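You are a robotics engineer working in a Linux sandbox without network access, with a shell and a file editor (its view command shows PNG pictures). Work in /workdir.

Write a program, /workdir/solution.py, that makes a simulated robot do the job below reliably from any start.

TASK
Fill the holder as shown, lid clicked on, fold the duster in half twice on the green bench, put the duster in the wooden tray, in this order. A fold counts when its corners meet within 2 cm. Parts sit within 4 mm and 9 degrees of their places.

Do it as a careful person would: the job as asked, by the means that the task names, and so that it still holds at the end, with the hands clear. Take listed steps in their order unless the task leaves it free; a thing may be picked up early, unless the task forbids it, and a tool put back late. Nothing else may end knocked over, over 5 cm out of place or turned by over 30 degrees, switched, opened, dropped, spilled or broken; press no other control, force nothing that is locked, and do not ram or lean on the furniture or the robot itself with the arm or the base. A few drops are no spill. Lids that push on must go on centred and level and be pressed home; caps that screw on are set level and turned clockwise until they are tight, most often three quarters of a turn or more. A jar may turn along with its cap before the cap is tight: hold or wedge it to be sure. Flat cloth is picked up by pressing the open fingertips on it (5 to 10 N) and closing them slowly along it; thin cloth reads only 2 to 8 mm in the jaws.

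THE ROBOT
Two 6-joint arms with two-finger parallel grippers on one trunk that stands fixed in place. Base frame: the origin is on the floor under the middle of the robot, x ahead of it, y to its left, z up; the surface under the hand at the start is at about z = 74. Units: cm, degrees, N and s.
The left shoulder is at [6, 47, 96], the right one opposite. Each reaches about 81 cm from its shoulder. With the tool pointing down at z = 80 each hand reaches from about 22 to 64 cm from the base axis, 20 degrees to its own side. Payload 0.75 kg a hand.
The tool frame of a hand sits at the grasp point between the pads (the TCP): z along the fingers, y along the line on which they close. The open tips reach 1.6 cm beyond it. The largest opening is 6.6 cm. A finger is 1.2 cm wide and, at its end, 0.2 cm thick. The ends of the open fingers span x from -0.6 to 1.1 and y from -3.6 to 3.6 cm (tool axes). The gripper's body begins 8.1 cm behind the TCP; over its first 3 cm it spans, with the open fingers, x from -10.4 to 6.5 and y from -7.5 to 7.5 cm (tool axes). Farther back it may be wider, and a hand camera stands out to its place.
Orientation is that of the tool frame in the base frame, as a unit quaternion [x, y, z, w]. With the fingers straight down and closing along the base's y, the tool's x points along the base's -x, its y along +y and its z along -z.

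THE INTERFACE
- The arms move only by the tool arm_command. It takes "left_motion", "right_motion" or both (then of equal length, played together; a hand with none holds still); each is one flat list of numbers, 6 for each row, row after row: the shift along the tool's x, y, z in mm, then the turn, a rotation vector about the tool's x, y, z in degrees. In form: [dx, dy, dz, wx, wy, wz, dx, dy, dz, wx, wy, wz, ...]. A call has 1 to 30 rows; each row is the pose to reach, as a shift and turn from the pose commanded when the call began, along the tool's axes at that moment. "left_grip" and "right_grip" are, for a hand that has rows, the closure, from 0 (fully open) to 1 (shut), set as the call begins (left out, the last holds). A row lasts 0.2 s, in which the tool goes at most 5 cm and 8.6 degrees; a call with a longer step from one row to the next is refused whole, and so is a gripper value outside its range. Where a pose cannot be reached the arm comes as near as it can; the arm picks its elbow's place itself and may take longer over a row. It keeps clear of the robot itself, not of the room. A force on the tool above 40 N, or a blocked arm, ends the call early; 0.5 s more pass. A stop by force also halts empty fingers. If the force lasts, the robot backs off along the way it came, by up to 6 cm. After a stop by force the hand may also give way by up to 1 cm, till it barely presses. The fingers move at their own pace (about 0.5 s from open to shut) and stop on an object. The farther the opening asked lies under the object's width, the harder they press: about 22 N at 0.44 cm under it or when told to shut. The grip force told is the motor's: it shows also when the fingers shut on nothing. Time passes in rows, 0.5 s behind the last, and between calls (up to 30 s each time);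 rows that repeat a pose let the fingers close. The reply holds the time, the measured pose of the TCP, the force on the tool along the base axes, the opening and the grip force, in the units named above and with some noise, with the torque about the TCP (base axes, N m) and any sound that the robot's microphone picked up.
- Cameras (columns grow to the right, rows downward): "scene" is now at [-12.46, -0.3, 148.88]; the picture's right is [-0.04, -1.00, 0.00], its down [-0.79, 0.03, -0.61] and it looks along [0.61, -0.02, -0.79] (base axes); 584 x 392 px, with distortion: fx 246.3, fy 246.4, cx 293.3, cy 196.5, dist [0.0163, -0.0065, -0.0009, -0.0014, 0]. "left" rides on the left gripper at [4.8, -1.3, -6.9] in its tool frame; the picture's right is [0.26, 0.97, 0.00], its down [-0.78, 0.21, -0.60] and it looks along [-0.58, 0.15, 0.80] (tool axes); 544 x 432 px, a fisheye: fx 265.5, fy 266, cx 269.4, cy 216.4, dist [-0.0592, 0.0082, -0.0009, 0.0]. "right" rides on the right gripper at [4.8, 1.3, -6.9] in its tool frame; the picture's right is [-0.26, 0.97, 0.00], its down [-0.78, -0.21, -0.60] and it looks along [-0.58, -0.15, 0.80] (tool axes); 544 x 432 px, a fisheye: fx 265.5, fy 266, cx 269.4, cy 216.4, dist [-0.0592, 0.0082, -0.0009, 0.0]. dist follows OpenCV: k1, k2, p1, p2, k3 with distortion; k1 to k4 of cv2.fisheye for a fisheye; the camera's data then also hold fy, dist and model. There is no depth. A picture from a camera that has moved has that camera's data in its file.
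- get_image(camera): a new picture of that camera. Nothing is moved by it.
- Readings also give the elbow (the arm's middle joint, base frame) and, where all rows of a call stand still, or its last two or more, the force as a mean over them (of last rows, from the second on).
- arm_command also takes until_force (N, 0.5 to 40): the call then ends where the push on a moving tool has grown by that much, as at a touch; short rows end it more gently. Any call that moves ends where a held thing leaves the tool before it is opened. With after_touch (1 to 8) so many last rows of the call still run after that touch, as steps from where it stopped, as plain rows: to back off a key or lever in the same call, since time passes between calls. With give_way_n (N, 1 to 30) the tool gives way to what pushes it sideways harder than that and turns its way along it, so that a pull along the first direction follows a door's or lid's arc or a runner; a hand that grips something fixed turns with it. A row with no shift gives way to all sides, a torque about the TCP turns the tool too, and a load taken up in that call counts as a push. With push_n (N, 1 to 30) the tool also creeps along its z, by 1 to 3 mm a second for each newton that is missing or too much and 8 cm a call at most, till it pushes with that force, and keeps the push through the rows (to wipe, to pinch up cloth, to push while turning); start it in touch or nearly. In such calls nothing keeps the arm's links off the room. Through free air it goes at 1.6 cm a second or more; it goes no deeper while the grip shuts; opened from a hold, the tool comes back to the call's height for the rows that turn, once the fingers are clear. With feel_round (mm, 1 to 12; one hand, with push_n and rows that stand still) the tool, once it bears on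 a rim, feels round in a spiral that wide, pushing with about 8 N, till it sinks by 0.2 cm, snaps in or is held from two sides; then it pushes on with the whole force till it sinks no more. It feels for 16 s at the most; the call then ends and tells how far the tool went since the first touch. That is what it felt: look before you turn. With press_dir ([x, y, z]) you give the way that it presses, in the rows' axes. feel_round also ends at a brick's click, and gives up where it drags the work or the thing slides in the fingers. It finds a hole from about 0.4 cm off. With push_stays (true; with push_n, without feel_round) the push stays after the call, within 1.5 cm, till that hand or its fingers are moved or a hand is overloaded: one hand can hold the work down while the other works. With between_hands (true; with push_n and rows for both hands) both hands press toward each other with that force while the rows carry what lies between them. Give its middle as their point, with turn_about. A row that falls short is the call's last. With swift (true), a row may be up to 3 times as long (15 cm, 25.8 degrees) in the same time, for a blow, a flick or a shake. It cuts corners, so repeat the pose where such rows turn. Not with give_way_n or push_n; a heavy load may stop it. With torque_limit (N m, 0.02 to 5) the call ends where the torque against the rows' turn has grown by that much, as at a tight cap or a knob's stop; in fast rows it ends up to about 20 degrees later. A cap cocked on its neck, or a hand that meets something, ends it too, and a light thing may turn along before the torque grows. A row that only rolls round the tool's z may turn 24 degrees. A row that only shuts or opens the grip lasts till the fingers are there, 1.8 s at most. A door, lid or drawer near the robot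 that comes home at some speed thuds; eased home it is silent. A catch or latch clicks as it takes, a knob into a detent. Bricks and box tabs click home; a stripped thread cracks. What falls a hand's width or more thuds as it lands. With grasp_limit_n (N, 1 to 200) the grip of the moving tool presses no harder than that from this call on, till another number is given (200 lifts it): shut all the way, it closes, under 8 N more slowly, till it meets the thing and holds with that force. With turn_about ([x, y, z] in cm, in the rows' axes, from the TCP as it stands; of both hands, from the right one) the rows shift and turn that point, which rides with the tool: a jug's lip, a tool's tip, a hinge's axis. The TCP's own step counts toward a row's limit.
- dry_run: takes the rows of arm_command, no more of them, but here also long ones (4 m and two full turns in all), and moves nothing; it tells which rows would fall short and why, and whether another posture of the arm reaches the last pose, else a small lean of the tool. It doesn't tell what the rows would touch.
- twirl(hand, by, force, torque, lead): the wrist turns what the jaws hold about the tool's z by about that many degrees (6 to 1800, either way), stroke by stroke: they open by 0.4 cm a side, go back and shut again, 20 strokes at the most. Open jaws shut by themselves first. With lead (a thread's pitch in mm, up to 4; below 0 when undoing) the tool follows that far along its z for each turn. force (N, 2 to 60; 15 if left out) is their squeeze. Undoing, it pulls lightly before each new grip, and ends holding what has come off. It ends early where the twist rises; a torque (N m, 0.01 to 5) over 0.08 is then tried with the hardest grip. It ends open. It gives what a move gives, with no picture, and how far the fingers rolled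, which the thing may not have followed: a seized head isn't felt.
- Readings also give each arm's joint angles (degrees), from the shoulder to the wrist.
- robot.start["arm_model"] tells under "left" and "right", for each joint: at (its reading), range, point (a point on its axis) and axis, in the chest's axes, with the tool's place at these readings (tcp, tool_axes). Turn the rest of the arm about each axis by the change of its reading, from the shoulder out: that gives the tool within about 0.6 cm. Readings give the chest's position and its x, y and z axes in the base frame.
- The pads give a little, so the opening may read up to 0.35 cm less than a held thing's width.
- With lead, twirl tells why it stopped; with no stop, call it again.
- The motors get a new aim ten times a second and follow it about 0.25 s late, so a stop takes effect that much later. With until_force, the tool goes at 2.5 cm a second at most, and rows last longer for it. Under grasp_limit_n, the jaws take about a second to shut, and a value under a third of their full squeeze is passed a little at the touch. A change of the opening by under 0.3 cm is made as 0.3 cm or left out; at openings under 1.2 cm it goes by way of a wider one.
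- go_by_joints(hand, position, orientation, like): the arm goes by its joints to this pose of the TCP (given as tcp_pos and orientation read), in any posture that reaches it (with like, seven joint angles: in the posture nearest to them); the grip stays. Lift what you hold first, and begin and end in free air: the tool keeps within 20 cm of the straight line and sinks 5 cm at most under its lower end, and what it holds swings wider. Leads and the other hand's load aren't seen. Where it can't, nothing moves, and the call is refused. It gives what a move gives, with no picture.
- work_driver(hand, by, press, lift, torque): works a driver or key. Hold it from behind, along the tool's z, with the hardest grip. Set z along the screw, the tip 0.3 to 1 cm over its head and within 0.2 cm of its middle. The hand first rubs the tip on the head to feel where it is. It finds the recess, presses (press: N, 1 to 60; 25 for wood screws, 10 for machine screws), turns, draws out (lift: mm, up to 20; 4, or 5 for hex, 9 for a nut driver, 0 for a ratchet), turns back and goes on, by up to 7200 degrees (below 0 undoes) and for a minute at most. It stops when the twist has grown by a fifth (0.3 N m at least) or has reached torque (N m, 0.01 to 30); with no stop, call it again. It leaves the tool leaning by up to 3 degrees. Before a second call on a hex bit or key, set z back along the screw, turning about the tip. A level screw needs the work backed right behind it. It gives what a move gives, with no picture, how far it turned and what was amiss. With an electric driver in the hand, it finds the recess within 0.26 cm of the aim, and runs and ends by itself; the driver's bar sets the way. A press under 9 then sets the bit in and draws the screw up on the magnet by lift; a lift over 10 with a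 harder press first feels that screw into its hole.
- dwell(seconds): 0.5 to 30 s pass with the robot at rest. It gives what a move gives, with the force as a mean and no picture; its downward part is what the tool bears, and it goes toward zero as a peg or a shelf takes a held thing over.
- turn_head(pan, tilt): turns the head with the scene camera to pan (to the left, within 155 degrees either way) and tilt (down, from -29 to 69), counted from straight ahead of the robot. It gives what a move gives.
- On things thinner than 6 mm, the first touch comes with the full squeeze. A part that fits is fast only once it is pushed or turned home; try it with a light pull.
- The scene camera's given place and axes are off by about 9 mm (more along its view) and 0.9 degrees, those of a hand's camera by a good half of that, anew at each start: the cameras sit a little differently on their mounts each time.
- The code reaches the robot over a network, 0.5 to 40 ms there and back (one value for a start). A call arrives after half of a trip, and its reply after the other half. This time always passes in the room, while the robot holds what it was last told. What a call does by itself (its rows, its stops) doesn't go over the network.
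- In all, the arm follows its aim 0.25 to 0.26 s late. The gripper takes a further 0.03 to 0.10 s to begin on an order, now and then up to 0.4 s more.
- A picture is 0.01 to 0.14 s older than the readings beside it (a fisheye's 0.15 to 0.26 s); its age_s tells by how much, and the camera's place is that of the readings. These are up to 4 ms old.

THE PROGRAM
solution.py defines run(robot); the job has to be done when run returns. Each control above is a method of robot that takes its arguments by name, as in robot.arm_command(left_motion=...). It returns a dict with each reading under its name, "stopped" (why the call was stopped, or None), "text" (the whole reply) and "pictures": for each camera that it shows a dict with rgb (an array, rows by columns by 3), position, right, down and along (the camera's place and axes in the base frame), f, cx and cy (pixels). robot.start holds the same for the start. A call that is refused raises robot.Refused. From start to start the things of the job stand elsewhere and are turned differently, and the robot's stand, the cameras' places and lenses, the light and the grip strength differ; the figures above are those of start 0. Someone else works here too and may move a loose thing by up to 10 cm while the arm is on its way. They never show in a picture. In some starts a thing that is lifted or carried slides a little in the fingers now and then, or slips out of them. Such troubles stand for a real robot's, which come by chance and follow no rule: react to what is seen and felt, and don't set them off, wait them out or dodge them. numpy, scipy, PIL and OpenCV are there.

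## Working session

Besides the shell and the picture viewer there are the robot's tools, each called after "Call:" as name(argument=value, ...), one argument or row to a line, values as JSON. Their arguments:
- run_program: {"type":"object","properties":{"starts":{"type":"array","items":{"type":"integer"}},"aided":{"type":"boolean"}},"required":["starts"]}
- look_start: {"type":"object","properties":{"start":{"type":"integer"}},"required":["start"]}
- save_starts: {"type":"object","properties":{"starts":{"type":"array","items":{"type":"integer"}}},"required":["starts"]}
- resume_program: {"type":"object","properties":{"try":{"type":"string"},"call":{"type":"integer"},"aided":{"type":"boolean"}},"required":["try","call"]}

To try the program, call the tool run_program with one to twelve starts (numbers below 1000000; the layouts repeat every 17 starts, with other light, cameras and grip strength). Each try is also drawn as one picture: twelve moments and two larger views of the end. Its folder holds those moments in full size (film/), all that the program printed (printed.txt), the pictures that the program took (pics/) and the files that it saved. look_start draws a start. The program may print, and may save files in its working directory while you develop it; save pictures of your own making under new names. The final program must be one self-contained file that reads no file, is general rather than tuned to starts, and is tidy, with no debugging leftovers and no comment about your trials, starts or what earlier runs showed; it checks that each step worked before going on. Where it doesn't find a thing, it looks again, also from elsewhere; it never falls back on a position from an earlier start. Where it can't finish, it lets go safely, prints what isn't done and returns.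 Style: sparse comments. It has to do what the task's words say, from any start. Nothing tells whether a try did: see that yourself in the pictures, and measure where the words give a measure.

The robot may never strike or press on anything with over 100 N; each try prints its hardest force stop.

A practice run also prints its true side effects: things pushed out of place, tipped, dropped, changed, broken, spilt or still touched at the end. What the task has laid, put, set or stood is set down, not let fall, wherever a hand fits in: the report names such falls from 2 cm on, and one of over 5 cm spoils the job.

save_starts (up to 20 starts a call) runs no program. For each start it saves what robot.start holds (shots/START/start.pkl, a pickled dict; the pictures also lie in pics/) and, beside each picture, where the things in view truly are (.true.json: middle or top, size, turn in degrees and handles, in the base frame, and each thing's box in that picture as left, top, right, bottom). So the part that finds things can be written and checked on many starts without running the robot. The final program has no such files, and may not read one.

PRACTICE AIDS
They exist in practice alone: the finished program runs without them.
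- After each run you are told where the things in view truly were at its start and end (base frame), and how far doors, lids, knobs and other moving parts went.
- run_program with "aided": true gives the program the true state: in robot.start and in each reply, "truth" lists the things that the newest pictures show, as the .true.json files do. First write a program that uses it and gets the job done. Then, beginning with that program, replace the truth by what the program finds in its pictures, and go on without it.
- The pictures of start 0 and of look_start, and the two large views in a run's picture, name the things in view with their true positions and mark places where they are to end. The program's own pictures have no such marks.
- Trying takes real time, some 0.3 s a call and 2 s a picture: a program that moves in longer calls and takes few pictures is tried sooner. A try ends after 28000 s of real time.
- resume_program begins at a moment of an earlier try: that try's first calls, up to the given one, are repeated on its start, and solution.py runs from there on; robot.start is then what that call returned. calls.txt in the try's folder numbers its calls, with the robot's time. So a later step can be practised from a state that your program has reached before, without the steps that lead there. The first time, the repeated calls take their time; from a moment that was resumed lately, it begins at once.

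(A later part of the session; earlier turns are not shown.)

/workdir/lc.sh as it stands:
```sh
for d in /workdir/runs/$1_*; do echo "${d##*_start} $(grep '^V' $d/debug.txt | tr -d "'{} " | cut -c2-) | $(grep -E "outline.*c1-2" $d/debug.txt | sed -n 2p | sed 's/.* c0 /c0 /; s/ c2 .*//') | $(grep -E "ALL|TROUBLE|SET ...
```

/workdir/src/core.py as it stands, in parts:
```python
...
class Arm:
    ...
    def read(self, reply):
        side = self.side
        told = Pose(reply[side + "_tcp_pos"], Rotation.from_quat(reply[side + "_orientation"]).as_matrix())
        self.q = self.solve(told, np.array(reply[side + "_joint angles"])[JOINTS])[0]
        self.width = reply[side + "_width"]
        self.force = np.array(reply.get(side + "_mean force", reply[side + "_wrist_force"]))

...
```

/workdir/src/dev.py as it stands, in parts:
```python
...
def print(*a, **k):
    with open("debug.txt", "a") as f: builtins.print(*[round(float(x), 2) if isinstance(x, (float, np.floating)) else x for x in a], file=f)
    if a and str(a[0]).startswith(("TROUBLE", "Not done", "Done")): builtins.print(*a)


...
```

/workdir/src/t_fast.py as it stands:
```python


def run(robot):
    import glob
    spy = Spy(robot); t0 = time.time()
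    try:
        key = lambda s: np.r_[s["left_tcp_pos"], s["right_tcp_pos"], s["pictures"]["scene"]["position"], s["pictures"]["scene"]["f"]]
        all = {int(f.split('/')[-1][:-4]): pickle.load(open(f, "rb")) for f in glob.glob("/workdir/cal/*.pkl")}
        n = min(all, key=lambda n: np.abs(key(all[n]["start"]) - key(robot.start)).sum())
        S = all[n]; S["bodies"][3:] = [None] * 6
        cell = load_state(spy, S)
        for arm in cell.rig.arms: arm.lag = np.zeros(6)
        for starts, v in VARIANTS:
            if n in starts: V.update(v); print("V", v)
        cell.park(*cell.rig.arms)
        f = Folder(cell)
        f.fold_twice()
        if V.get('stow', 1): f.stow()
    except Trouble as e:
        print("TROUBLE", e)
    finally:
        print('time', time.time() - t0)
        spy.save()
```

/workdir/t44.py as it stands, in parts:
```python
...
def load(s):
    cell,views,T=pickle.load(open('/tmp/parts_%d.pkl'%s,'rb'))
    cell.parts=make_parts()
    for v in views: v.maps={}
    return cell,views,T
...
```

```bash
cd /workdir && cat > t62.py <<'E'
import cv2, numpy as np, pickle, sys, re
# per run: pictures after the given tags, with the corners' y moves since the strip lay flat
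np.set_printoptions(precision=1,suppress=True,linewidth=200)
tags=sys.argv[1].split(','); cam=sys.argv[2]; o=[]
for r in sys.argv[3:]:
    a,b=r.split('_'); d='runs/%s_start%s'%(a,b)
    T=open(d+'/debug.txt').read().split('\n'); L=pickle.load(open(d+'/log.pkl','rb'))['log']
    def cor(j):
        while True:
            for t in L[j][2].get('truth') or []:
                if t['name']=='duster': return np.array(t['own_corners'])
            j-=1
    i0=[i for i,l in enumerate(T) if ' outline ' in l][1]; A=cor(int(T[i0].split()[0])-1)
    s=r
    for tag in tags:
        ls=[l for l in T[i0:] if ' %s '%tag in l]
        if not ls: o.append(np.zeros((200,400,3),np.uint8)); continue
        n=int(ls[0].split()[0]); D=cor(n-1)-A
        s+=' | %s c3 %.1f c2 %.1f c0 %.1f c1 %.1f'%(tag,*D[[3,2,0,1],1])
        k=max(k for k in range(n) if cam in L[k][2].get('pictures',{}))
        im=np.ascontiguousarray(L[k][2]['pictures'][cam]['rgb'][90:290,70:470,::-1])
        im=np.clip(255*(im/255.)**0.6,0,255).astype(np.uint8)
        cv2.putText(im,r+' '+tag,(3,14),0,.42,(255,0,0),1); o.append(im)
    res=[l for l in T if 'outline' in l and 'ALL' in l]
    print(s,'|',re.sub('.* x ','',res[0]) if res else '')
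n=len(tags); cv2.imwrite('pics/a.png',np.vstack([np.hstack(o[i:i+n]) for i in range(0,len(o),n)]))
E
python t62.py seeded,set,pinched,lifted left 107_13 107_4 107_42 107_14 107_34 107_9 107_8
```

```text
107_13 | seeded c3 -0.5 c2 0.4 c0 -0.4 c1 0.3 | set c3 -0.4 c2 0.2 c0 -0.2 c1 0.1 | pinched c3 -0.7 c2 0.5 c0 -2.2 c1 1.9 | lifted c3 -1.0 c2 0.7 c0 -2.4 c1 2.0 | 2.0 2.3 -7.6 y 14.7 14.3 -0.2 z 0 0.1 -2.7 ALL 17.9
107_4 | seeded c3 -0.9 c2 0.8 c0 -0.6 c1 0.6 | set c3 -0.6 c2 0.6 c0 -0.3 c1 0.4 | pinched c3 -0.9 c2 1.8 c0 -2.7 c1 2.2 | lifted c3 -0.7 c2 2.2 c0 -2.4 c1 2.5 | 6.4 6.2 -5.3 y 14.5 14.1 0.1 z 0 0.1 -2.0 ALL 18.7
107_42 | seeded c3 -0.7 c2 0.9 c0 -0.5 c1 0.7 | set c3 -0.2 c2 0.7 c0 0.1 c1 0.5 | pinched c3 -1.4 c2 2.6 c0 -1.9 c1 2.4 | lifted c3 -1.6 c2 3.0 c0 -2.2 c1 3.2 | 0.1 -0.2 -1.1 y 0.6 -0.6 -0.9 ALL 1.9
107_14 | seeded c3 -1.1 c2 0.8 c0 -0.7 c1 0.7 | set c3 -0.8 c2 0.8 c0 -0.5 c1 0.6 | pinched c3 -1.6 c2 2.4 c0 -2.3 c1 2.3 | lifted c3 -1.9 c2 3.6 c0 -2.6 c1 3.4 | 0 -0.3 -0.7 y 0.5 -2.1 -1.5 ALL 2.6
107_34 | seeded c3 -0.6 c2 1.3 c0 -0.2 c1 0.9 | set c3 -0.5 c2 1.0 c0 -0.2 c1 0.6 | pinched c3 -1.6 c2 2.3 c0 -2.3 c1 2.1 | lifted c3 -2.2 c2 2.6 c0 -2.8 c1 2.4 | 0.4 0 -0.1 y 1.3 -0.9 -0.3 ALL 2.3
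107_9 | seeded c3 -0.4 c2 0.1 c0 -1.0 c1 0.7 | set c3 -0.4 c2 0.1 c0 -1.0 c1 0.7 | pinched c3 -2.0 c2 2.0 c0 -2.8 c1 3.2 | lifted c3 -2.0 c2 2.0 c0 -2.7 c1 3.6 | 
107_8 | seeded c3 -1.2 c2 1.0 c0 -1.5 c1 1.4 | set c3 -1.3 c2 1.1 c0 -1.7 c1 1.5 | pinched c3 -3.3 c2 2.7 c0 -3.7 c1 3.3 | lifted c3 -4.1 c2 3.0 c0 -4.6 c1 4.2 | 2.5 0.5 -2.4 y 3.1 0.5 -0.8 ALL 6.3
```

View /workdir/pics/a.png

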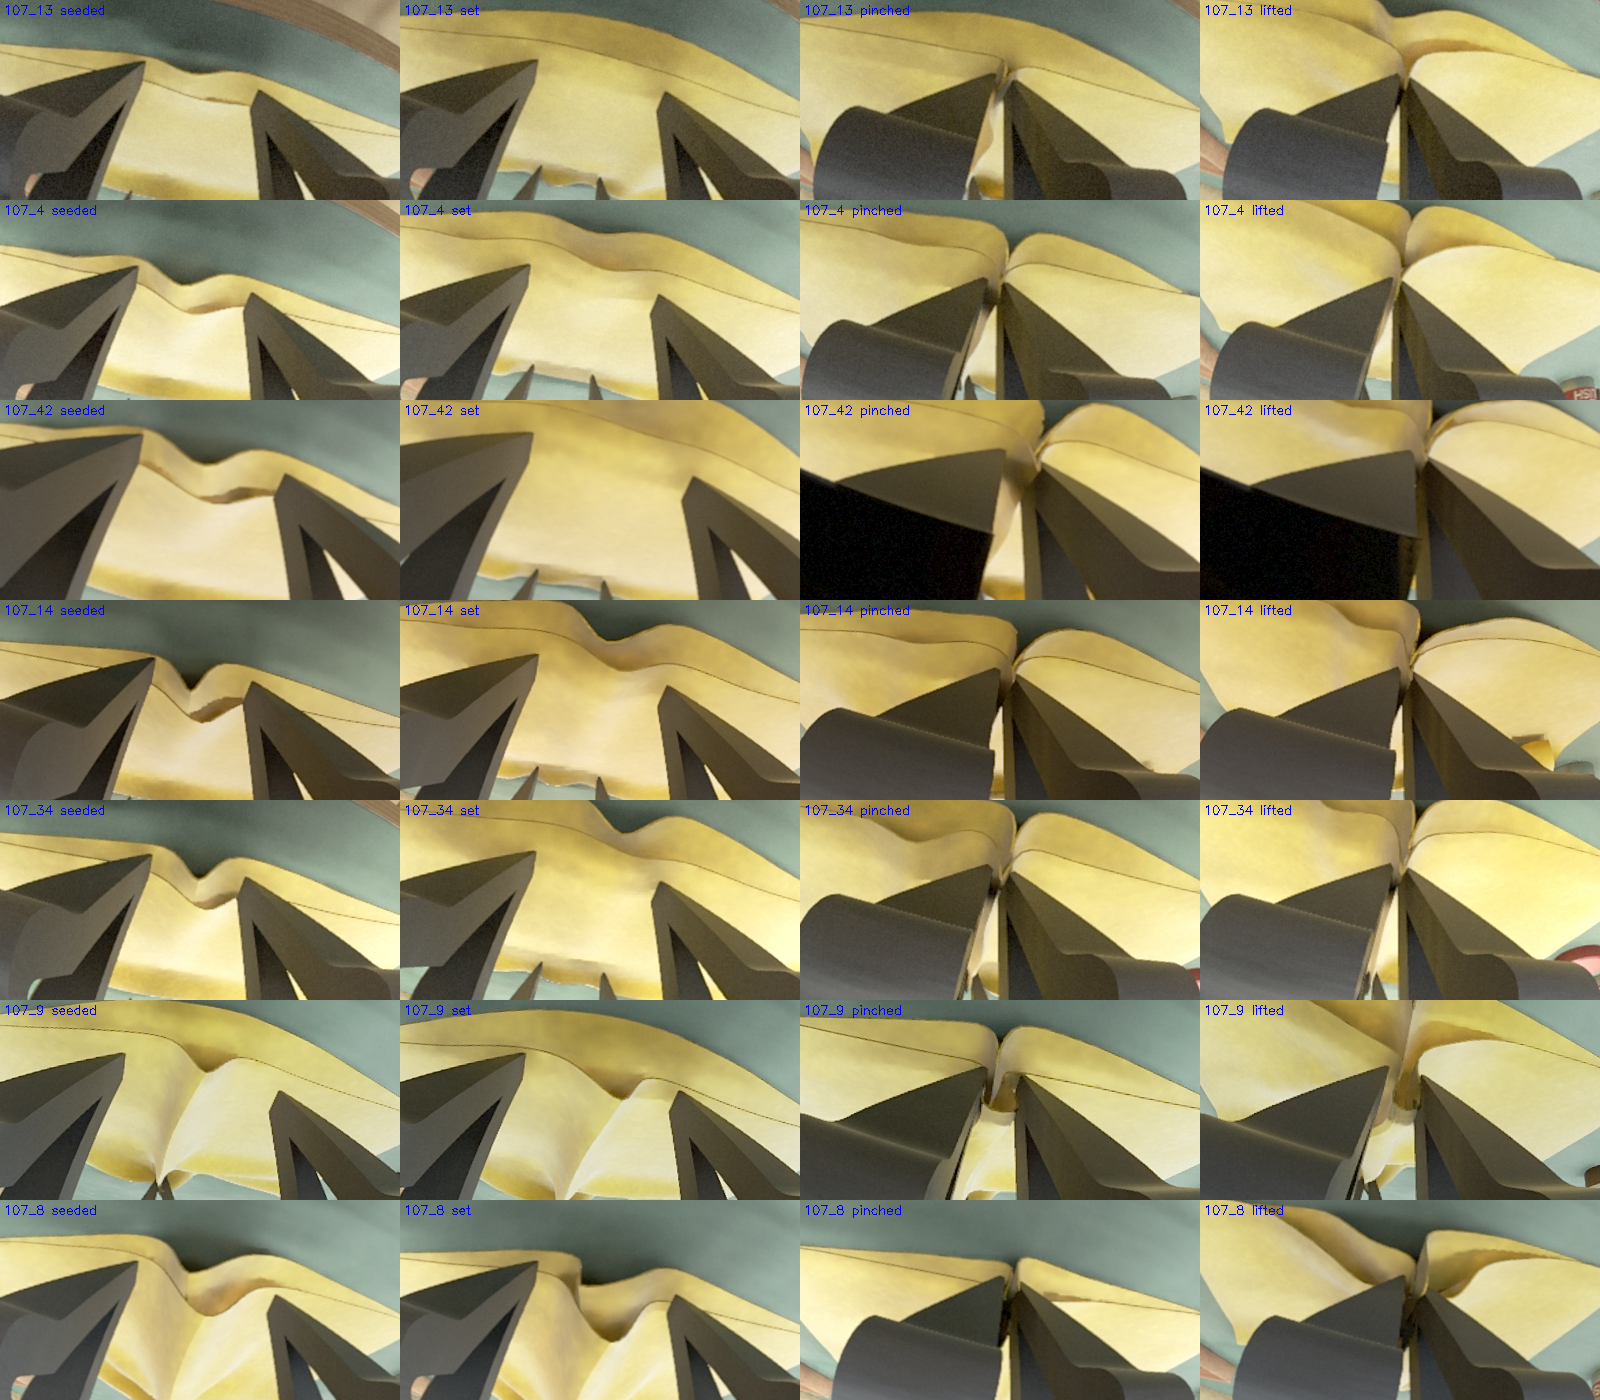

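```bash
cd /workdir && ls runs/107_start13; f=$(grep -l "def scoop(f, arm, rim" src/e*.py); echo $f; cat $f; ls -la --time-style=+%H:%M $f; ls -d --time-style=+%H:%M -l runs/* | awk '{print $6,$7}' | sed 's/runs.//' | awk -F_ '!s[$1]++' | awk '{printf "%s %s; ",$1,$2}' | cut -c1-2500
```

```text
calls.txt
debug.txt
film
film.png
log.pkl
pics
printed.txt
solution.py
src/e21.py

def scoop(f, arm, rim, inward, Rm, W=5.0, out=0.5, follow=1.0):
    rig = f.rig
    tool = fingertips(rim + (W / 2 - out) * inward, Rm)
    rig.grip(arm, W)
    rig.go(arm, tool.shifted(2.5 * UP)); f.bear(arm, tool, 7); G(f, 'borne', (arm.side,))
    q0, aim0 = arm.q, arm.aim
    for w in (4.0, 3.0, 2.0, 0):
        s = follow * (W - max(w, 0.6)) / 2
        q = arm.posture(arm.forward(q0 + arm.offsets).shifted(s * inward), q0)
        lead = arm.posture(arm.forward(q0 + arm.offsets).shifted(0.7 * follow * inward), q0) - q0
        aim = aim0 + q - q0 + lead
        rig.call('arm_command', **{arm.side + '_motion': arm.aiming([aim] * 3), arm.side + '_grip': 1 - w / OPEN}, grasp_limit_n=30); arm.lag = arm.aim - arm.q
        print(w, arm.width, 'inner tip', (arm.pose(FINGERTIP) - rim) @ inward + arm.width / 2, 'z', arm.pose(FINGERTIP)[2] - 74, arm.force)
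        G(f, 'closing', (arm.side,))
    rig.grip(arm, 0)

def exp(lab, L, R, rig):
    f = Folder(lab.cell); f.side = 34.3; cell = lab.cell
    C = f.survey()
    inward = unit(C[2:].mean(0) - C[:2].mean(0))
    Rm = downward(heading(inward) - 90, 0)
    rig.grip(L, 5.0); cell.travel(L, fingertips(C[:2].mean(0) + 2 * inward, Rm) @ LOOKOUT, floor=84)
    rim = Outline(cell.look(L), cell.clutter()).crossing(C[:2].mean(0) + 3 * inward, -inward, 2.0); print(rim)
    scoop(f, L, rim, inward, Rm)
    g = L.pose
    rig.go(L, g.shifted(4 * UP), step=1.5); G(f, 'up4', ('left',))
    rig.go(L, g.shifted(10 * UP), step=1.5); G(f, 'up10', ('left', 'scene'))
    rig.go(L, g.shifted(16 * UP), step=1.5); G(f, 'up16', ('left', 'scene'))
-rw-r--r-- 1 agent agent 1599 00:22 src/e21.py
18:43 002_start1; 18:45 003_start0; 18:54 004_start0; 19:02 005_start14; 19:09 006_start14; 19:27 007_start0; 19:26 007_start9; 19:28 008_start0; 19:31 009_start0; 19:36 010_start0; 19:39 011_start0; 19:46 012_start12; 19:41 012_start3; 20:02 013_start0; 19:56 013_start3; 20:09 014_start6; 20:21 015_start1; 20:34 016_start0; 20:35 016_start12; 20:32 016_start7; 20:43 017_start0; 20:42 017_start12; 20:52 018_start14; 20:51 018_start2; 20:58 019_start14; 21:07 020_start14; 21:12 021_start14; 21:15 022_start14; 21:18 023_start14; 21:21 024_start18; 21:22 024_start21; 21:28 025_start14; 21:32 026_start14; 21:42 027_start14; 22:04 028_start14; 22:07 029_start14; 22:09 030_start14; 22:12 031_start14; 22:15 032_start14; 22:19 033_start14; 22:22 034_start14; 22:27 035_start14; 22:30 036_start14; 22:36 037_start14; 22:40 038_start14; 22:44 039_start14; 22:46 040_start14; 22:49 041_start14; 22:54 042_start14; 22:56 043_start14; 23:29 044_start13; 23:25 044_start4; 23:26 044_start6; 23:40 045_start4; 23:46 046_start4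; 23:52 047_start4; 00:01 048_start14; 00:15 049_start0; 00:14 049_start11; 00:12 049_start12; 00:11 049_start3; 00:10 049_start9; 00:23 050_start4; 00:30 051_start14; 00:33 052_start14; 00:39 053_start14; 00:45 054_start0; 00:50 054_start12; 00:44 054_start3; 01:28 055_start34; 01:29 055_start35; 01:08 055_start39; 01:24 055_start41; 01:27 055_start42; 01:13 055_start47; 01:39 056_start12; 01:41 057_start12; 01:54 058_start38; 01:56 059_start38; 02:08 060_start42; 02:11 061_start42; 02:20 062_start12; 02:21 062_start14; 02:31 063_start9; 02:43 064_start12; 02:42 064_start8; 02:53 065_start14; 03:00 066_start14; 02:59 066_start4; 03:01 066_start7; 03:08 067_start14; 03:06 067_start7; 03:21 068_start14; 03:20 068_start3; 03:33 069_start14; 03:36 070_start14; 03:39 071_start14; 03:47 072_start9; 03:48 073_start9; 03:56 074_start14; 04:02 075_start8; 04:07 076_start2; 04:13 077_start3; 04:18 078_start3; 04:19 079_start3; 04:20 080_start3; 04:25 081_start14; 04:27 082_start3; 04:29 083_start3; 04:37 084_start14; 04:40 085_start14; 04:45 086_start14; 04:47 087_start14; 04:49 088_start14; 04:52 089_start8; 05:01 090_start0; 05:00 090_start13; 04:56 090_start2; 05:15 091_start4; 05:26 092_start13; 05:27 092_start14; 05:30 092_start34; 05:31 092_start41; 05:28 092_start7; 05:40 093_start12; 05:39 093_start13; 05:48 094_start13; 05:50 095_start13; 05:55 096_start8; 05:55 097_start8; 05:57 098_start8; 06:03 099_start12; 06:06 099_start34; 06:02 099_start8; 06:16 10
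```

```bash
cd /workdir && cat runs/050_start4/debug.txt | cut -c1-200; ls runs/050_start4/pics; python - <<'E'
import cv2,glob,numpy as np
fs=sorted(glob.glob('runs/050_start4/pics/*left.png'))[-9:]
ims=[cv2.resize(cv2.imread(f),None,fx=.75,fy=.75) for f in fs]
while len(ims)%3: ims.append(ims[-1]*0)
cv2.imwrite('pics/a.png',np.vstack([np.hstack(ims[i:i+3]) for i in range(0,len(ims),3)]))
E
```

```text
1 outline [[29.8, 12.8], [29.2, -21.5], [46.8, -22.5], [47.2, 11.5]] area 606 ext 17.5 34.1
    true [[29.4,12.7,74.2],[29.2,-21.7,74.2],[29.5,-22.2],[30.0,12.0]] top 75.4 w 3.32 3.35 pairs 0.9 all 34.9
[28.75 -4.33 74.  ]
   bear 0 [-0.02  0.07  0.4 ] tilt -0.07 F [-1.26  1.82  6.56]
11 borne x [29.4 29.2 29.5 30. ] y [ 12.7 -21.7 -22.2  12. ] z [0.2 0.2 0.1 0.1] top 1.4 w 5.02 3.35 take -0.0 -0.0 all 34.9
4.0 3.97 inner tip 4.49 z 0.42 [-2.93  4.77  9.83]
13 closing x [29.2 28.9 29.2 29.9] y [ 12.6 -21.6 -22.1  11.9] z [0.2 0.2 0.1 0.1] top 1.4 w 3.97 3.35 take 0.2 0.2 all 34.7
3.0 2.83 inner tip 4.37 z 0.4 [-3.41  5.16  8.78]
15 closing x [29.2 28.9 29.2 29.8] y [ 12.5 -21.6 -22.1  11.9] z [0.2 0.2 0.1 0.1] top 1.4 w 2.83 3.35 take 0.3 0.2 all 34.6
2.0 1.81 inner tip 4.32 z 0.39 [-3.51  4.2   9.46]
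17 closing x [28.9 27.9 29.2 29.7] y [ 11.9 -19.8 -22.1  11.4] z [0.1 0.1 0.1 0.1] top 1.7 w 1.81 3.35 take 2.7 0.7 all 34.0
0 0.19 inner tip 4.09 z 0.39 [-3.83  4.79  9.18]
19 closing x [28.1 27.6 28.8 29.5] y [ 10.5 -18.9 -22.1  11.2] z [0.1 0.2 0.1 0.1] top 2.0 w 0.19 3.35 take 5.0 0.9 all 33.3
22 up4 x [27.2 27.3 28.8 29.5] y [  9.2 -16.9 -22.1  11.2] z [0.1 0.1 0.1 0.1] top 5.3 w 0.19 3.35 take 8.3 0.9 all 33.3
25 up10 x [24.8 28.4 28.8 29.6] y [  0.7  -9.9 -22.1  11.3] z [0.1 0.1 0.1 0.1] top 11.7 w 0.19 3.35 take 23.2 0.8 all 33.4
TROUBLE the left hand can't reach [32.7 -5.1 92. ]
280_scene.json
280_scene.png
283_left.json
283_left.png
290_left.json
290_left.png
292_left.json
292_left.png
294_left.json
294_left.png
296_left.json
296_left.png
298_left.json
298_left.png
302_left.json
302_left.png
304_left.json
304_left.png
305_scene.json
305_scene.png
```

View /workdir/pics/a.png

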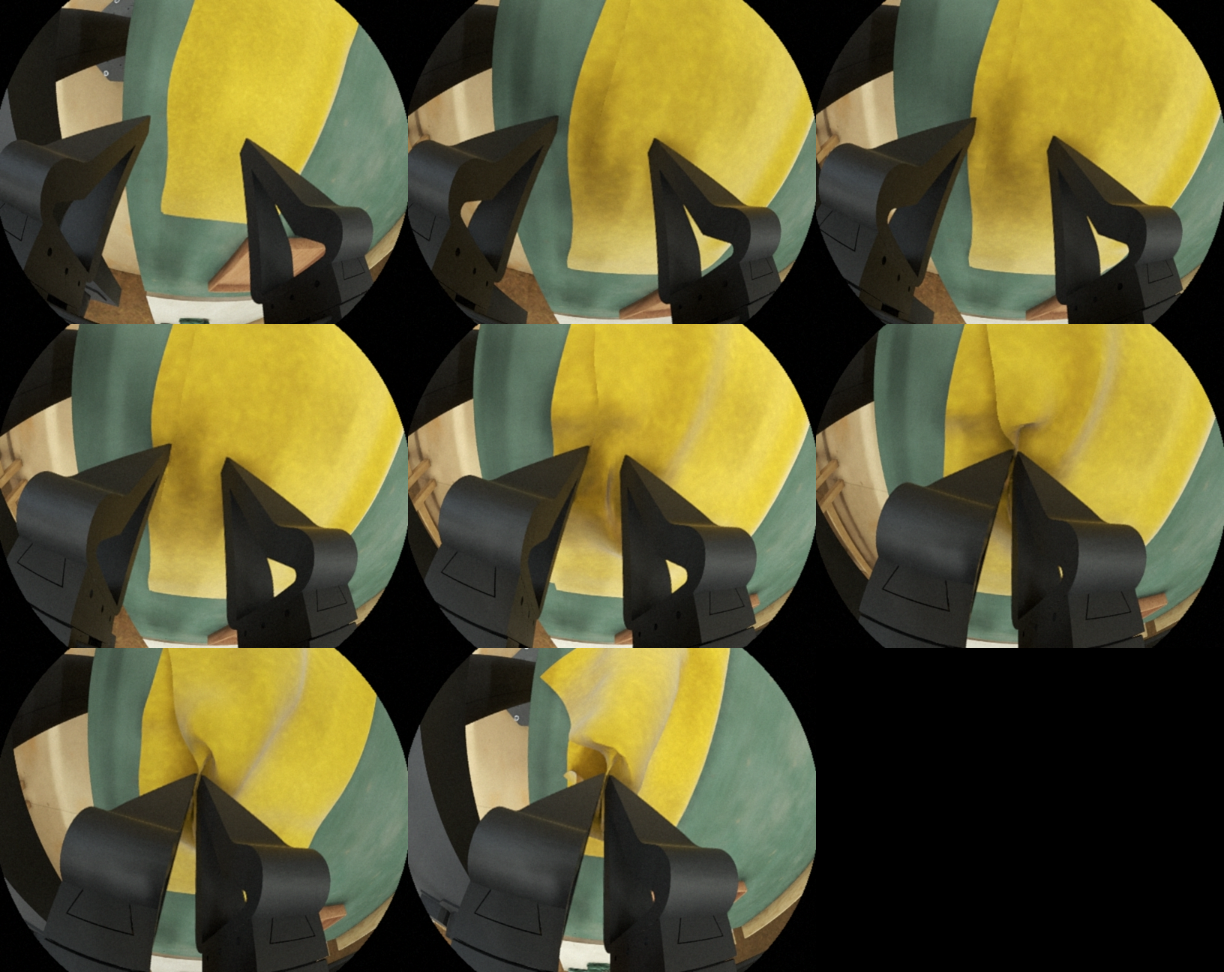

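```bash
cd /workdir && for r in 090 091 092 093 099 100 101 104; do d=$(ls -d runs/${r}_* | head -1); echo "== $r $(ls -d runs/${r}_* | wc -l)"; grep -E "^VARIANTS|^ARGS" $d/solution.py | cut -c1-400; done; d=$(ls -d runs/101_* | head -1); sed -n '/    def pinch(self/,/    def fold(self/p' $d/solution.py | sed -n 8,32p;  sh lc.sh 101 | cut -c1-200
```

```text
== 090 8
== 091 1
ARGS = dict(regrip='L')
== 092 12
VARIANTS = [((4,8,9,13,14,44), dict(far=0.9, aside=8.3)), ((38,42,7,41,47,34), dict(far=0.9, regrip='L', aside=8.3))]
== 093 12
VARIANTS = [((13,14,4,8,9,3), dict(far=2.35, spread=1.0)), ((47,38,42,37,12,34), dict(far=1.6, spread=1.0))]
== 099 12
VARIANTS = [((13,3,42), dict(ls=.6,rs=.6,stow=0)), ((14,9,38), dict(ls=.6,rs=-.6,stow=0)), ((4,47,12), dict(ls=-.4,rs=.6,stow=0)), ((8,37,34), dict(ls=-.4,rs=-.6,stow=0))]
== 100 12
VARIANTS = [((13,3,42,14,9,38), dict(ls=.25,rs=.5,stow=1)), ((4,47,12,8,37,34), dict(ls=.2,rs=.5,wide=3.7,stow=1))]
== 101 8
VARIANTS = [((13,3,42,14), dict(ls=.15,rs=.3,wide=5.5,stow=0)), ((4,47,8,37), dict(ls=.15,rs=.3,wide=6.5,stow=0))]
== 104 12
VARIANTS = [((13,42,4,9,12,38), dict(stow=0,rs=0.1,ls=0,wide=6.3)), ((8,47,14,3,37,44), dict(stow=0,rs=0.1,ls=0,wide=6.3,rw=6.3,w1=6.3))]
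        tools = {arm: fingertips(rim(INSET * AHEAD), hands[arm].R) for arm, rim in zip(self.arms, rims)}
        if layered:
            tools[self.left] = self.aim_at_layers(views[0], rims[0] @ Pose(V['ls'] * LEFT), hands[self.left])
            tools[self.right] = fingertips(rims[1]((V['far'], -V['rs'], 0)), hands[self.right].R)
            if V['wide'] != PINCH: rig.grip(self.left, V['wide'])
        rig.together({arm: [tool @ Pose(-2.5 * UP)] for arm, tool in tools.items()})
        self.check_unmoved()
        for arm, tool in tools.items():
            self.bear(arm, tool, V['force'] if layered and arm is self.left else 7.0)
        rig.grip(self.arms, 0, grasp_limit_n=30)
        SNAP(self, "pinched", ("left", "right") if layered else ())
        crease = crease_between(*(tool(FINGERTIP) for tool in tools.values()))
        hands = {arm: crease.inverse() @ tool for arm, tool in tools.items()}
        if self.carry(hands, [crease.shifted(3 * UP)]) and (not layered or self.is_lifted(rims[0])):
            return crease, {arm: tool.shifted(layered * V['spread'] / 2 * side * LEFT) for (arm, tool), side in zip(hands.items(), (1, -1))}
        self.misses += layered and self.left.width > 0.08
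        # Opening the fingers on the bench spreads the ridge out again.
        rig.together({arm: [tool.shifted(-0.3 * UP)] for arm, tool in tools.items()}, step=0.8, pressing=True)
        rig.grip(self.arms, OPEN)
        raise Setback("the duster is not in both hands")

    def fold(self, edges, landing, hands, layered):
13 ls:0.15,rs:0.3,wide:5.5,stow:0 | c0 -0.3 0.7 c1-2 -0.3 0.7 | x 0.7 1.0 -0.1 y 2.1 1.1 0.1 ALL 2.2|
14 ls:0.15,rs:0.3,wide:5.5,stow:0 | c0 -0.4 0.7 c1-2 -0.2 0.6 | x 0.9 0.7 -0.1 y 1.4 0.8 0.3 ALL 1.7|
3 ls:0.15,rs:0.3,wide:5.5,stow:0 | c0 -0.6 0.7 c1-2 -0.3 0.6 | x 1.0 0.3 -0.5 y 1.5 0.6 0.2 ALL 2.0|
37 ls:0.15,rs:0.3,wide:6.5,stow:0 | c0 -0.8 0.7 c1-2 -0.7 0.6 | x 0.6 0.3 -0.5 y 1.2 1.0 0.4 ALL 1.4|
4 ls:0.15,rs:0.3,wide:6.5,stow:0 | c0 -0.5 0.6 c1-2 -0.1 0.6 | x -1.5 -1.6 -0.6 y -1.8 -1.1 0.8 ALL 2.8|
42 ls:0.15,rs:0.3,wide:5.5,stow:0 | c0 -0.4 0.8 c1-2 -0.4 0.5 | x 0.2 0.2 -0.2 y 1.0 -0.4 -0.3 ALL 1.4|
47 ls:0.15,rs:0.3,wide:6.5,stow:0 | c0 -0.5 0.7 c1-2 -0.2 0.5 | x -0.2 -1.0 -0.7 y 0.6 -1.8 -1.2 ALL 2.5|
8 ls:0.15,rs:0.3,wide:6.5,stow:0 | c0 -0.6 0.6 c1-2 -0.2 0.5 | x -1.2 -2.0 -3.5 y -0.4 -1.3 -2.4 ALL 4.2|
```

```bash
cd /workdir && sed -n 38,150p src/vision.py
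```

```text
class View:
    """One picture, with its lens, its colours and the pixels that the hand leaves free."""

    def __init__(self, picture, arm=None):
        self.lens = picture
        self.told = self.pose = camera_pose(picture)
        self.arm = arm
        rgb = np.ascontiguousarray(picture["rgb"], np.uint8)
        lab = cv2.cvtColor(rgb.astype(np.float32) / 255, cv2.COLOR_RGB2LAB)
        self.lab = cv2.GaussianBlur(lab * np.float32([1.5, 1.5, 1.5]), (0, 0), 0.6)
        logs = np.log(cv2.GaussianBlur(rgb.astype(np.float32), (0, 0), 0.7) + 12)
        self.tones = np.dstack([logs[..., 0] - logs[..., 1], logs[..., 1] - logs[..., 2], logs[..., 1]])
        self.maps = {}
        self.lit = np.ones(rgb.shape[:2], np.uint8)
        if arm:
            self.width, self.q = arm.width, arm.q
            rows, columns = np.indices(self.lit.shape)
            radius = np.hypot(columns - picture["cx"], rows - picture["cy"])
            rim = np.percentile(radius[rgb.max(2) > 45], 99.5)
            self.lit = (radius < rim).astype(np.uint8)
        self.free = self.lit
        self.refresh()
        self.tones -= self.bench_tone()

    def refresh(self):
        if not self.arm:
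            return
        self.tool = self.arm.forward(self.q + self.arm.offsets)
        self.pose = self.tool @ self.arm.eye
        hidden = np.zeros_like(self.lit)
        for side in (-1, 1):
            rings = [np.array([[x, side * (y + self.width / 2), z] for x in xs for y in ys]) for xs, ys, z in FINGER]
            for a, b in zip(rings, rings[1:]):
                for s in np.arange(4) / 4:
                    piece = np.r_[a + s * (b - a), a + (s + 0.25) * (b - a)]
                    cv2.fillConvexPoly(hidden, cv2.convexHull(self.project(self.tool(piece)).astype(np.int32)), 1)
        self.free = self.lit & (1 - cv2.dilate(hidden, np.ones((7, 7), np.uint8)))

    def bench_tone(self):
        spots = np.mgrid[25:95:0.7, -65:65:0.7, BENCH:BENCH + 1].reshape(3, -1).T
        pixels = self.project(spots)
        tones = sample(self.tones, pixels[self.sees(pixels)])
        if len(tones) < 50:
            tones = self.tones[self.free > 0]
        unlike = tones[:, 0] + np.maximum(0, np.abs(tones[:, 1] - 0.17) - 0.15) + np.maximum(0, 4.2 - tones[:, 2])
        tone = np.median(tones[unlike <= np.percentile(unlike, 12)], 0)
        for _ in range(4):
            near = (np.abs(tones - tone) < (0.07, 0.07, 0.5)).all(1)
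            tone = np.median(tones[near], 0) if near.any() else tone
        return tone

    def project(self, points):
        x, y, z = np.moveaxis((points - self.pose.p) @ self.pose.R, -1, 0)
        k = self.lens["dist"]
        if self.lens["model"] == "fisheye":
            radius = np.hypot(x, y) + 1e-9
            angle = np.minimum(np.arctan2(radius, z), 1.8)
            a2 = angle * angle
            gain = angle * (1 + a2 * (k[0] + a2 * (k[1] + a2 * (k[2] + a2 * k[3])))) / radius
            x, y = x * gain, y * gain
        else:
            z = np.maximum(z, 0.5 * np.hypot(x, y))
            x, y = x / z, y / z
            r2 = x * x + y * y
            gain = 1 + r2 * (k[0] + r2 * k[1])
            x, y = (x * gain + 2 * k[2] * x * y + k[3] * (r2 + 2 * x * x),
                    y * gain + 2 * k[3] * x * y + k[2] * (r2 + 2 * y * y))
        return np.stack([x * self.lens["f"] + self.lens["cx"], y * self.lens["fy"] + self.lens["cy"]], -1)

    def on_plane(self, points, z):
        """Where the lines of sight through the points meet the level z."""
        rays = points - self.pose.p
        return self.pose.p + rays * (z - self.pose.p[2]) / rays[..., 2:]

    def sees(self, pixels):
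        return sample(self.free, pixels, cv2.INTER_NEAREST) > 0

    def likeness(self, colours):
        """How well each pixel fits one of the colours named, from 0 to 1."""
        if colours not in self.maps:
            fits = []
            for name in colours.split():
                low, high = np.float32(COLOURS[name]).T
                beyond = np.maximum(0, np.maximum(low - self.tones, self.tones - high)) / np.float32([0.045, 0.05, 0.15])
                fits.append(np.exp(-(beyond ** 2).sum(2)))
            self.maps[colours] = np.max(fits, 0)
        return self.maps[colours]


# ---------------------------------------------------------------- shapes

class Body:
    """A rigid thing. Its surface is given as points, its edges as points with the face beside them."""

    symmetry = halo = last_seen = None
    channels = (1.0, 1.0, 1.0)

    def __init__(self, name):
        self.name = name
        self.pose = None
        self.skin_rows, self.edge_rows, self.colours = [], [], []

    def colour_index(self, colours):
        if colours not in self.colours:
            self.colours.append(colours)
        return self.colours.index(colours)

    def add_skin(self, points, normals, colours):
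        index = np.full(len(points), self.colour_index(colours))
        self.skin_rows.append(np.c_[points, np.broadcast_to(normals, points.shape), index])

    def add_edge(self, points, tangents, inward, normals, colours):
```

```bash
cd /workdir; ls; wc -l src/*.py; cat mk.sh mf.sh lc.sh
```

```text
anchor.py
ba.py
cal
camlib.py
colstat.py
crops.py
dbg.sh
errfit.py
fric.py
grip.py
kin.py
last.sh
lb.sh
lc.sh
lg.sh
lib.py
ma.sh
mb.sh
mf.sh
mk.sh
mont.py
mv.sh
mx.sh
pics
pk.py
prof.py
runs
s2.sh
shots
show.py
solution.py
src
start0
states
states_old
sum.sh
t1.py
t10.py
t11.py
t12.py
t13.py
t14.py
t15.py
t16.py
t17.py
t18.py
t19.py
t2.py
t20.py
t21.py
t22.py
t23.py
t24.py
t25.py
t26.py
t27.py
t28.py
t29.py
t3.py
t30.py
t31.py
t32.py
t33.py
t34.py
t35.py
t36.py
t37.py
t38.py
t39.py
t4.py
t40.py
t41.py
t42.py
t43.py
t44.py
t45.py
t46.py
t47.py
t48.py
t5.py
t50.py
t51.py
t52.py
t53.py
t54.py
t55.py
t56.py
t57.py
t58.py
t59.py
t6.py
t60.py
t61.py
t62.py
t7.py
t8.py
t9.py
tab.py
tri.py
   228 src/cell.py
    90 src/cloth.py
    53 src/cloth_old.py
   298 src/core.py
    92 src/dev.py
    25 src/e1.py
    16 src/e10.py
    33 src/e11.py
    29 src/e12.py
    51 src/e13.py
    55 src/e14.py
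    21 src/e14_.py
    68 src/e15.py
    34 src/e15_.py
    75 src/e16.py
    13 src/e16_.py
     5 src/e17.py
    43 src/e18.py
    45 src/e19.py
    23 src/e2.py
    16 src/e20.py
    29 src/e21.py
    16 src/e22.py
     5 src/e23.py
     5 src/e24.py
    31 src/e25.py
    24 src/e26.py
     4 src/e27.py
     3 src/e28.py
    13 src/e29.py
    24 src/e3.py
    14 src/e30.py
    24 src/e4.py
    43 src/e5.py
    39 src/e6.py
     9 src/e7.py
     7 src/e8.py
    16 src/e9.py
   288 src/fill.py
   419 src/fold.py
   314 src/fold_049.py
   319 src/fold_067.py
   408 src/fold_083.py
   422 src/fold_092.py
   412 src/fold_103.py
   223 src/fold_old.py
   238 src/g.py
    17 src/main.py
   101 src/survey.py
    67 src/t_.py
    20 src/t_all.py
    50 src/t_b1.py
    42 src/t_b2.py
    78 src/t_c.py
    21 src/t_cal.py
    40 src/t_cloth1.py
    23 src/t_fast.py
    16 src/t_fill.py
    17 src/t_fold.py
    17 src/t_hand.py
    24 src/t_model.py
    22 src/t_mot.py
    62 src/tow_t.py
     7 src/v1.py
     7 src/v2.py
     5 src/v3.py
   524 src/vision.py
    12 src/x.py
     4 src/x1.py
    23 src/x2.py
    28 src/x3.py
    33 src/x4.py
     3 src/x5.py
     3 src/x6.py
    22 src/x7.py
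    23 src/x_.py
    21 src/y1.py
    43 src/y2.py
  6037 total
cd /workdir/src; cat core.py vision.py survey.py cell.py fill.py cloth.py fold.py main.py dev.py $1.py > ../solution.py; cd ..; python -c "import solution"
cd /workdir; (cat src/t_fast.py; [ -n "$2" ] && cat src/$2.py; echo "VARIANTS = $1") > src/t_.py; sh mk.sh t_
for d in /workdir/runs/$1_*; do echo "${d##*_start} $(grep '^V' $d/debug.txt | tr -d "'{} " | cut -c2-) | $(grep -E "outline.*c1-2" $d/debug.txt | sed -n 2p | sed 's/.* c0 /c0 /; s/ c2 .*//') | $(grep -E "ALL|TROUBLE|SETBACK|^inside [0-9]\.|^inside 1[0-9]\." $d/debug.txt | grep -vE "${X:-gripped|towed|hanging}" | sed 's/ c3 [^xc]*x/ x/; s/ area.*ext [0-9.]* [0-9.]*//; s/ w [0-9.]* / w /; s/^[0-9]* //; s/outline //; s/hanging/H/' | cut -c1-80 | tr '\n' '|')"; done
```

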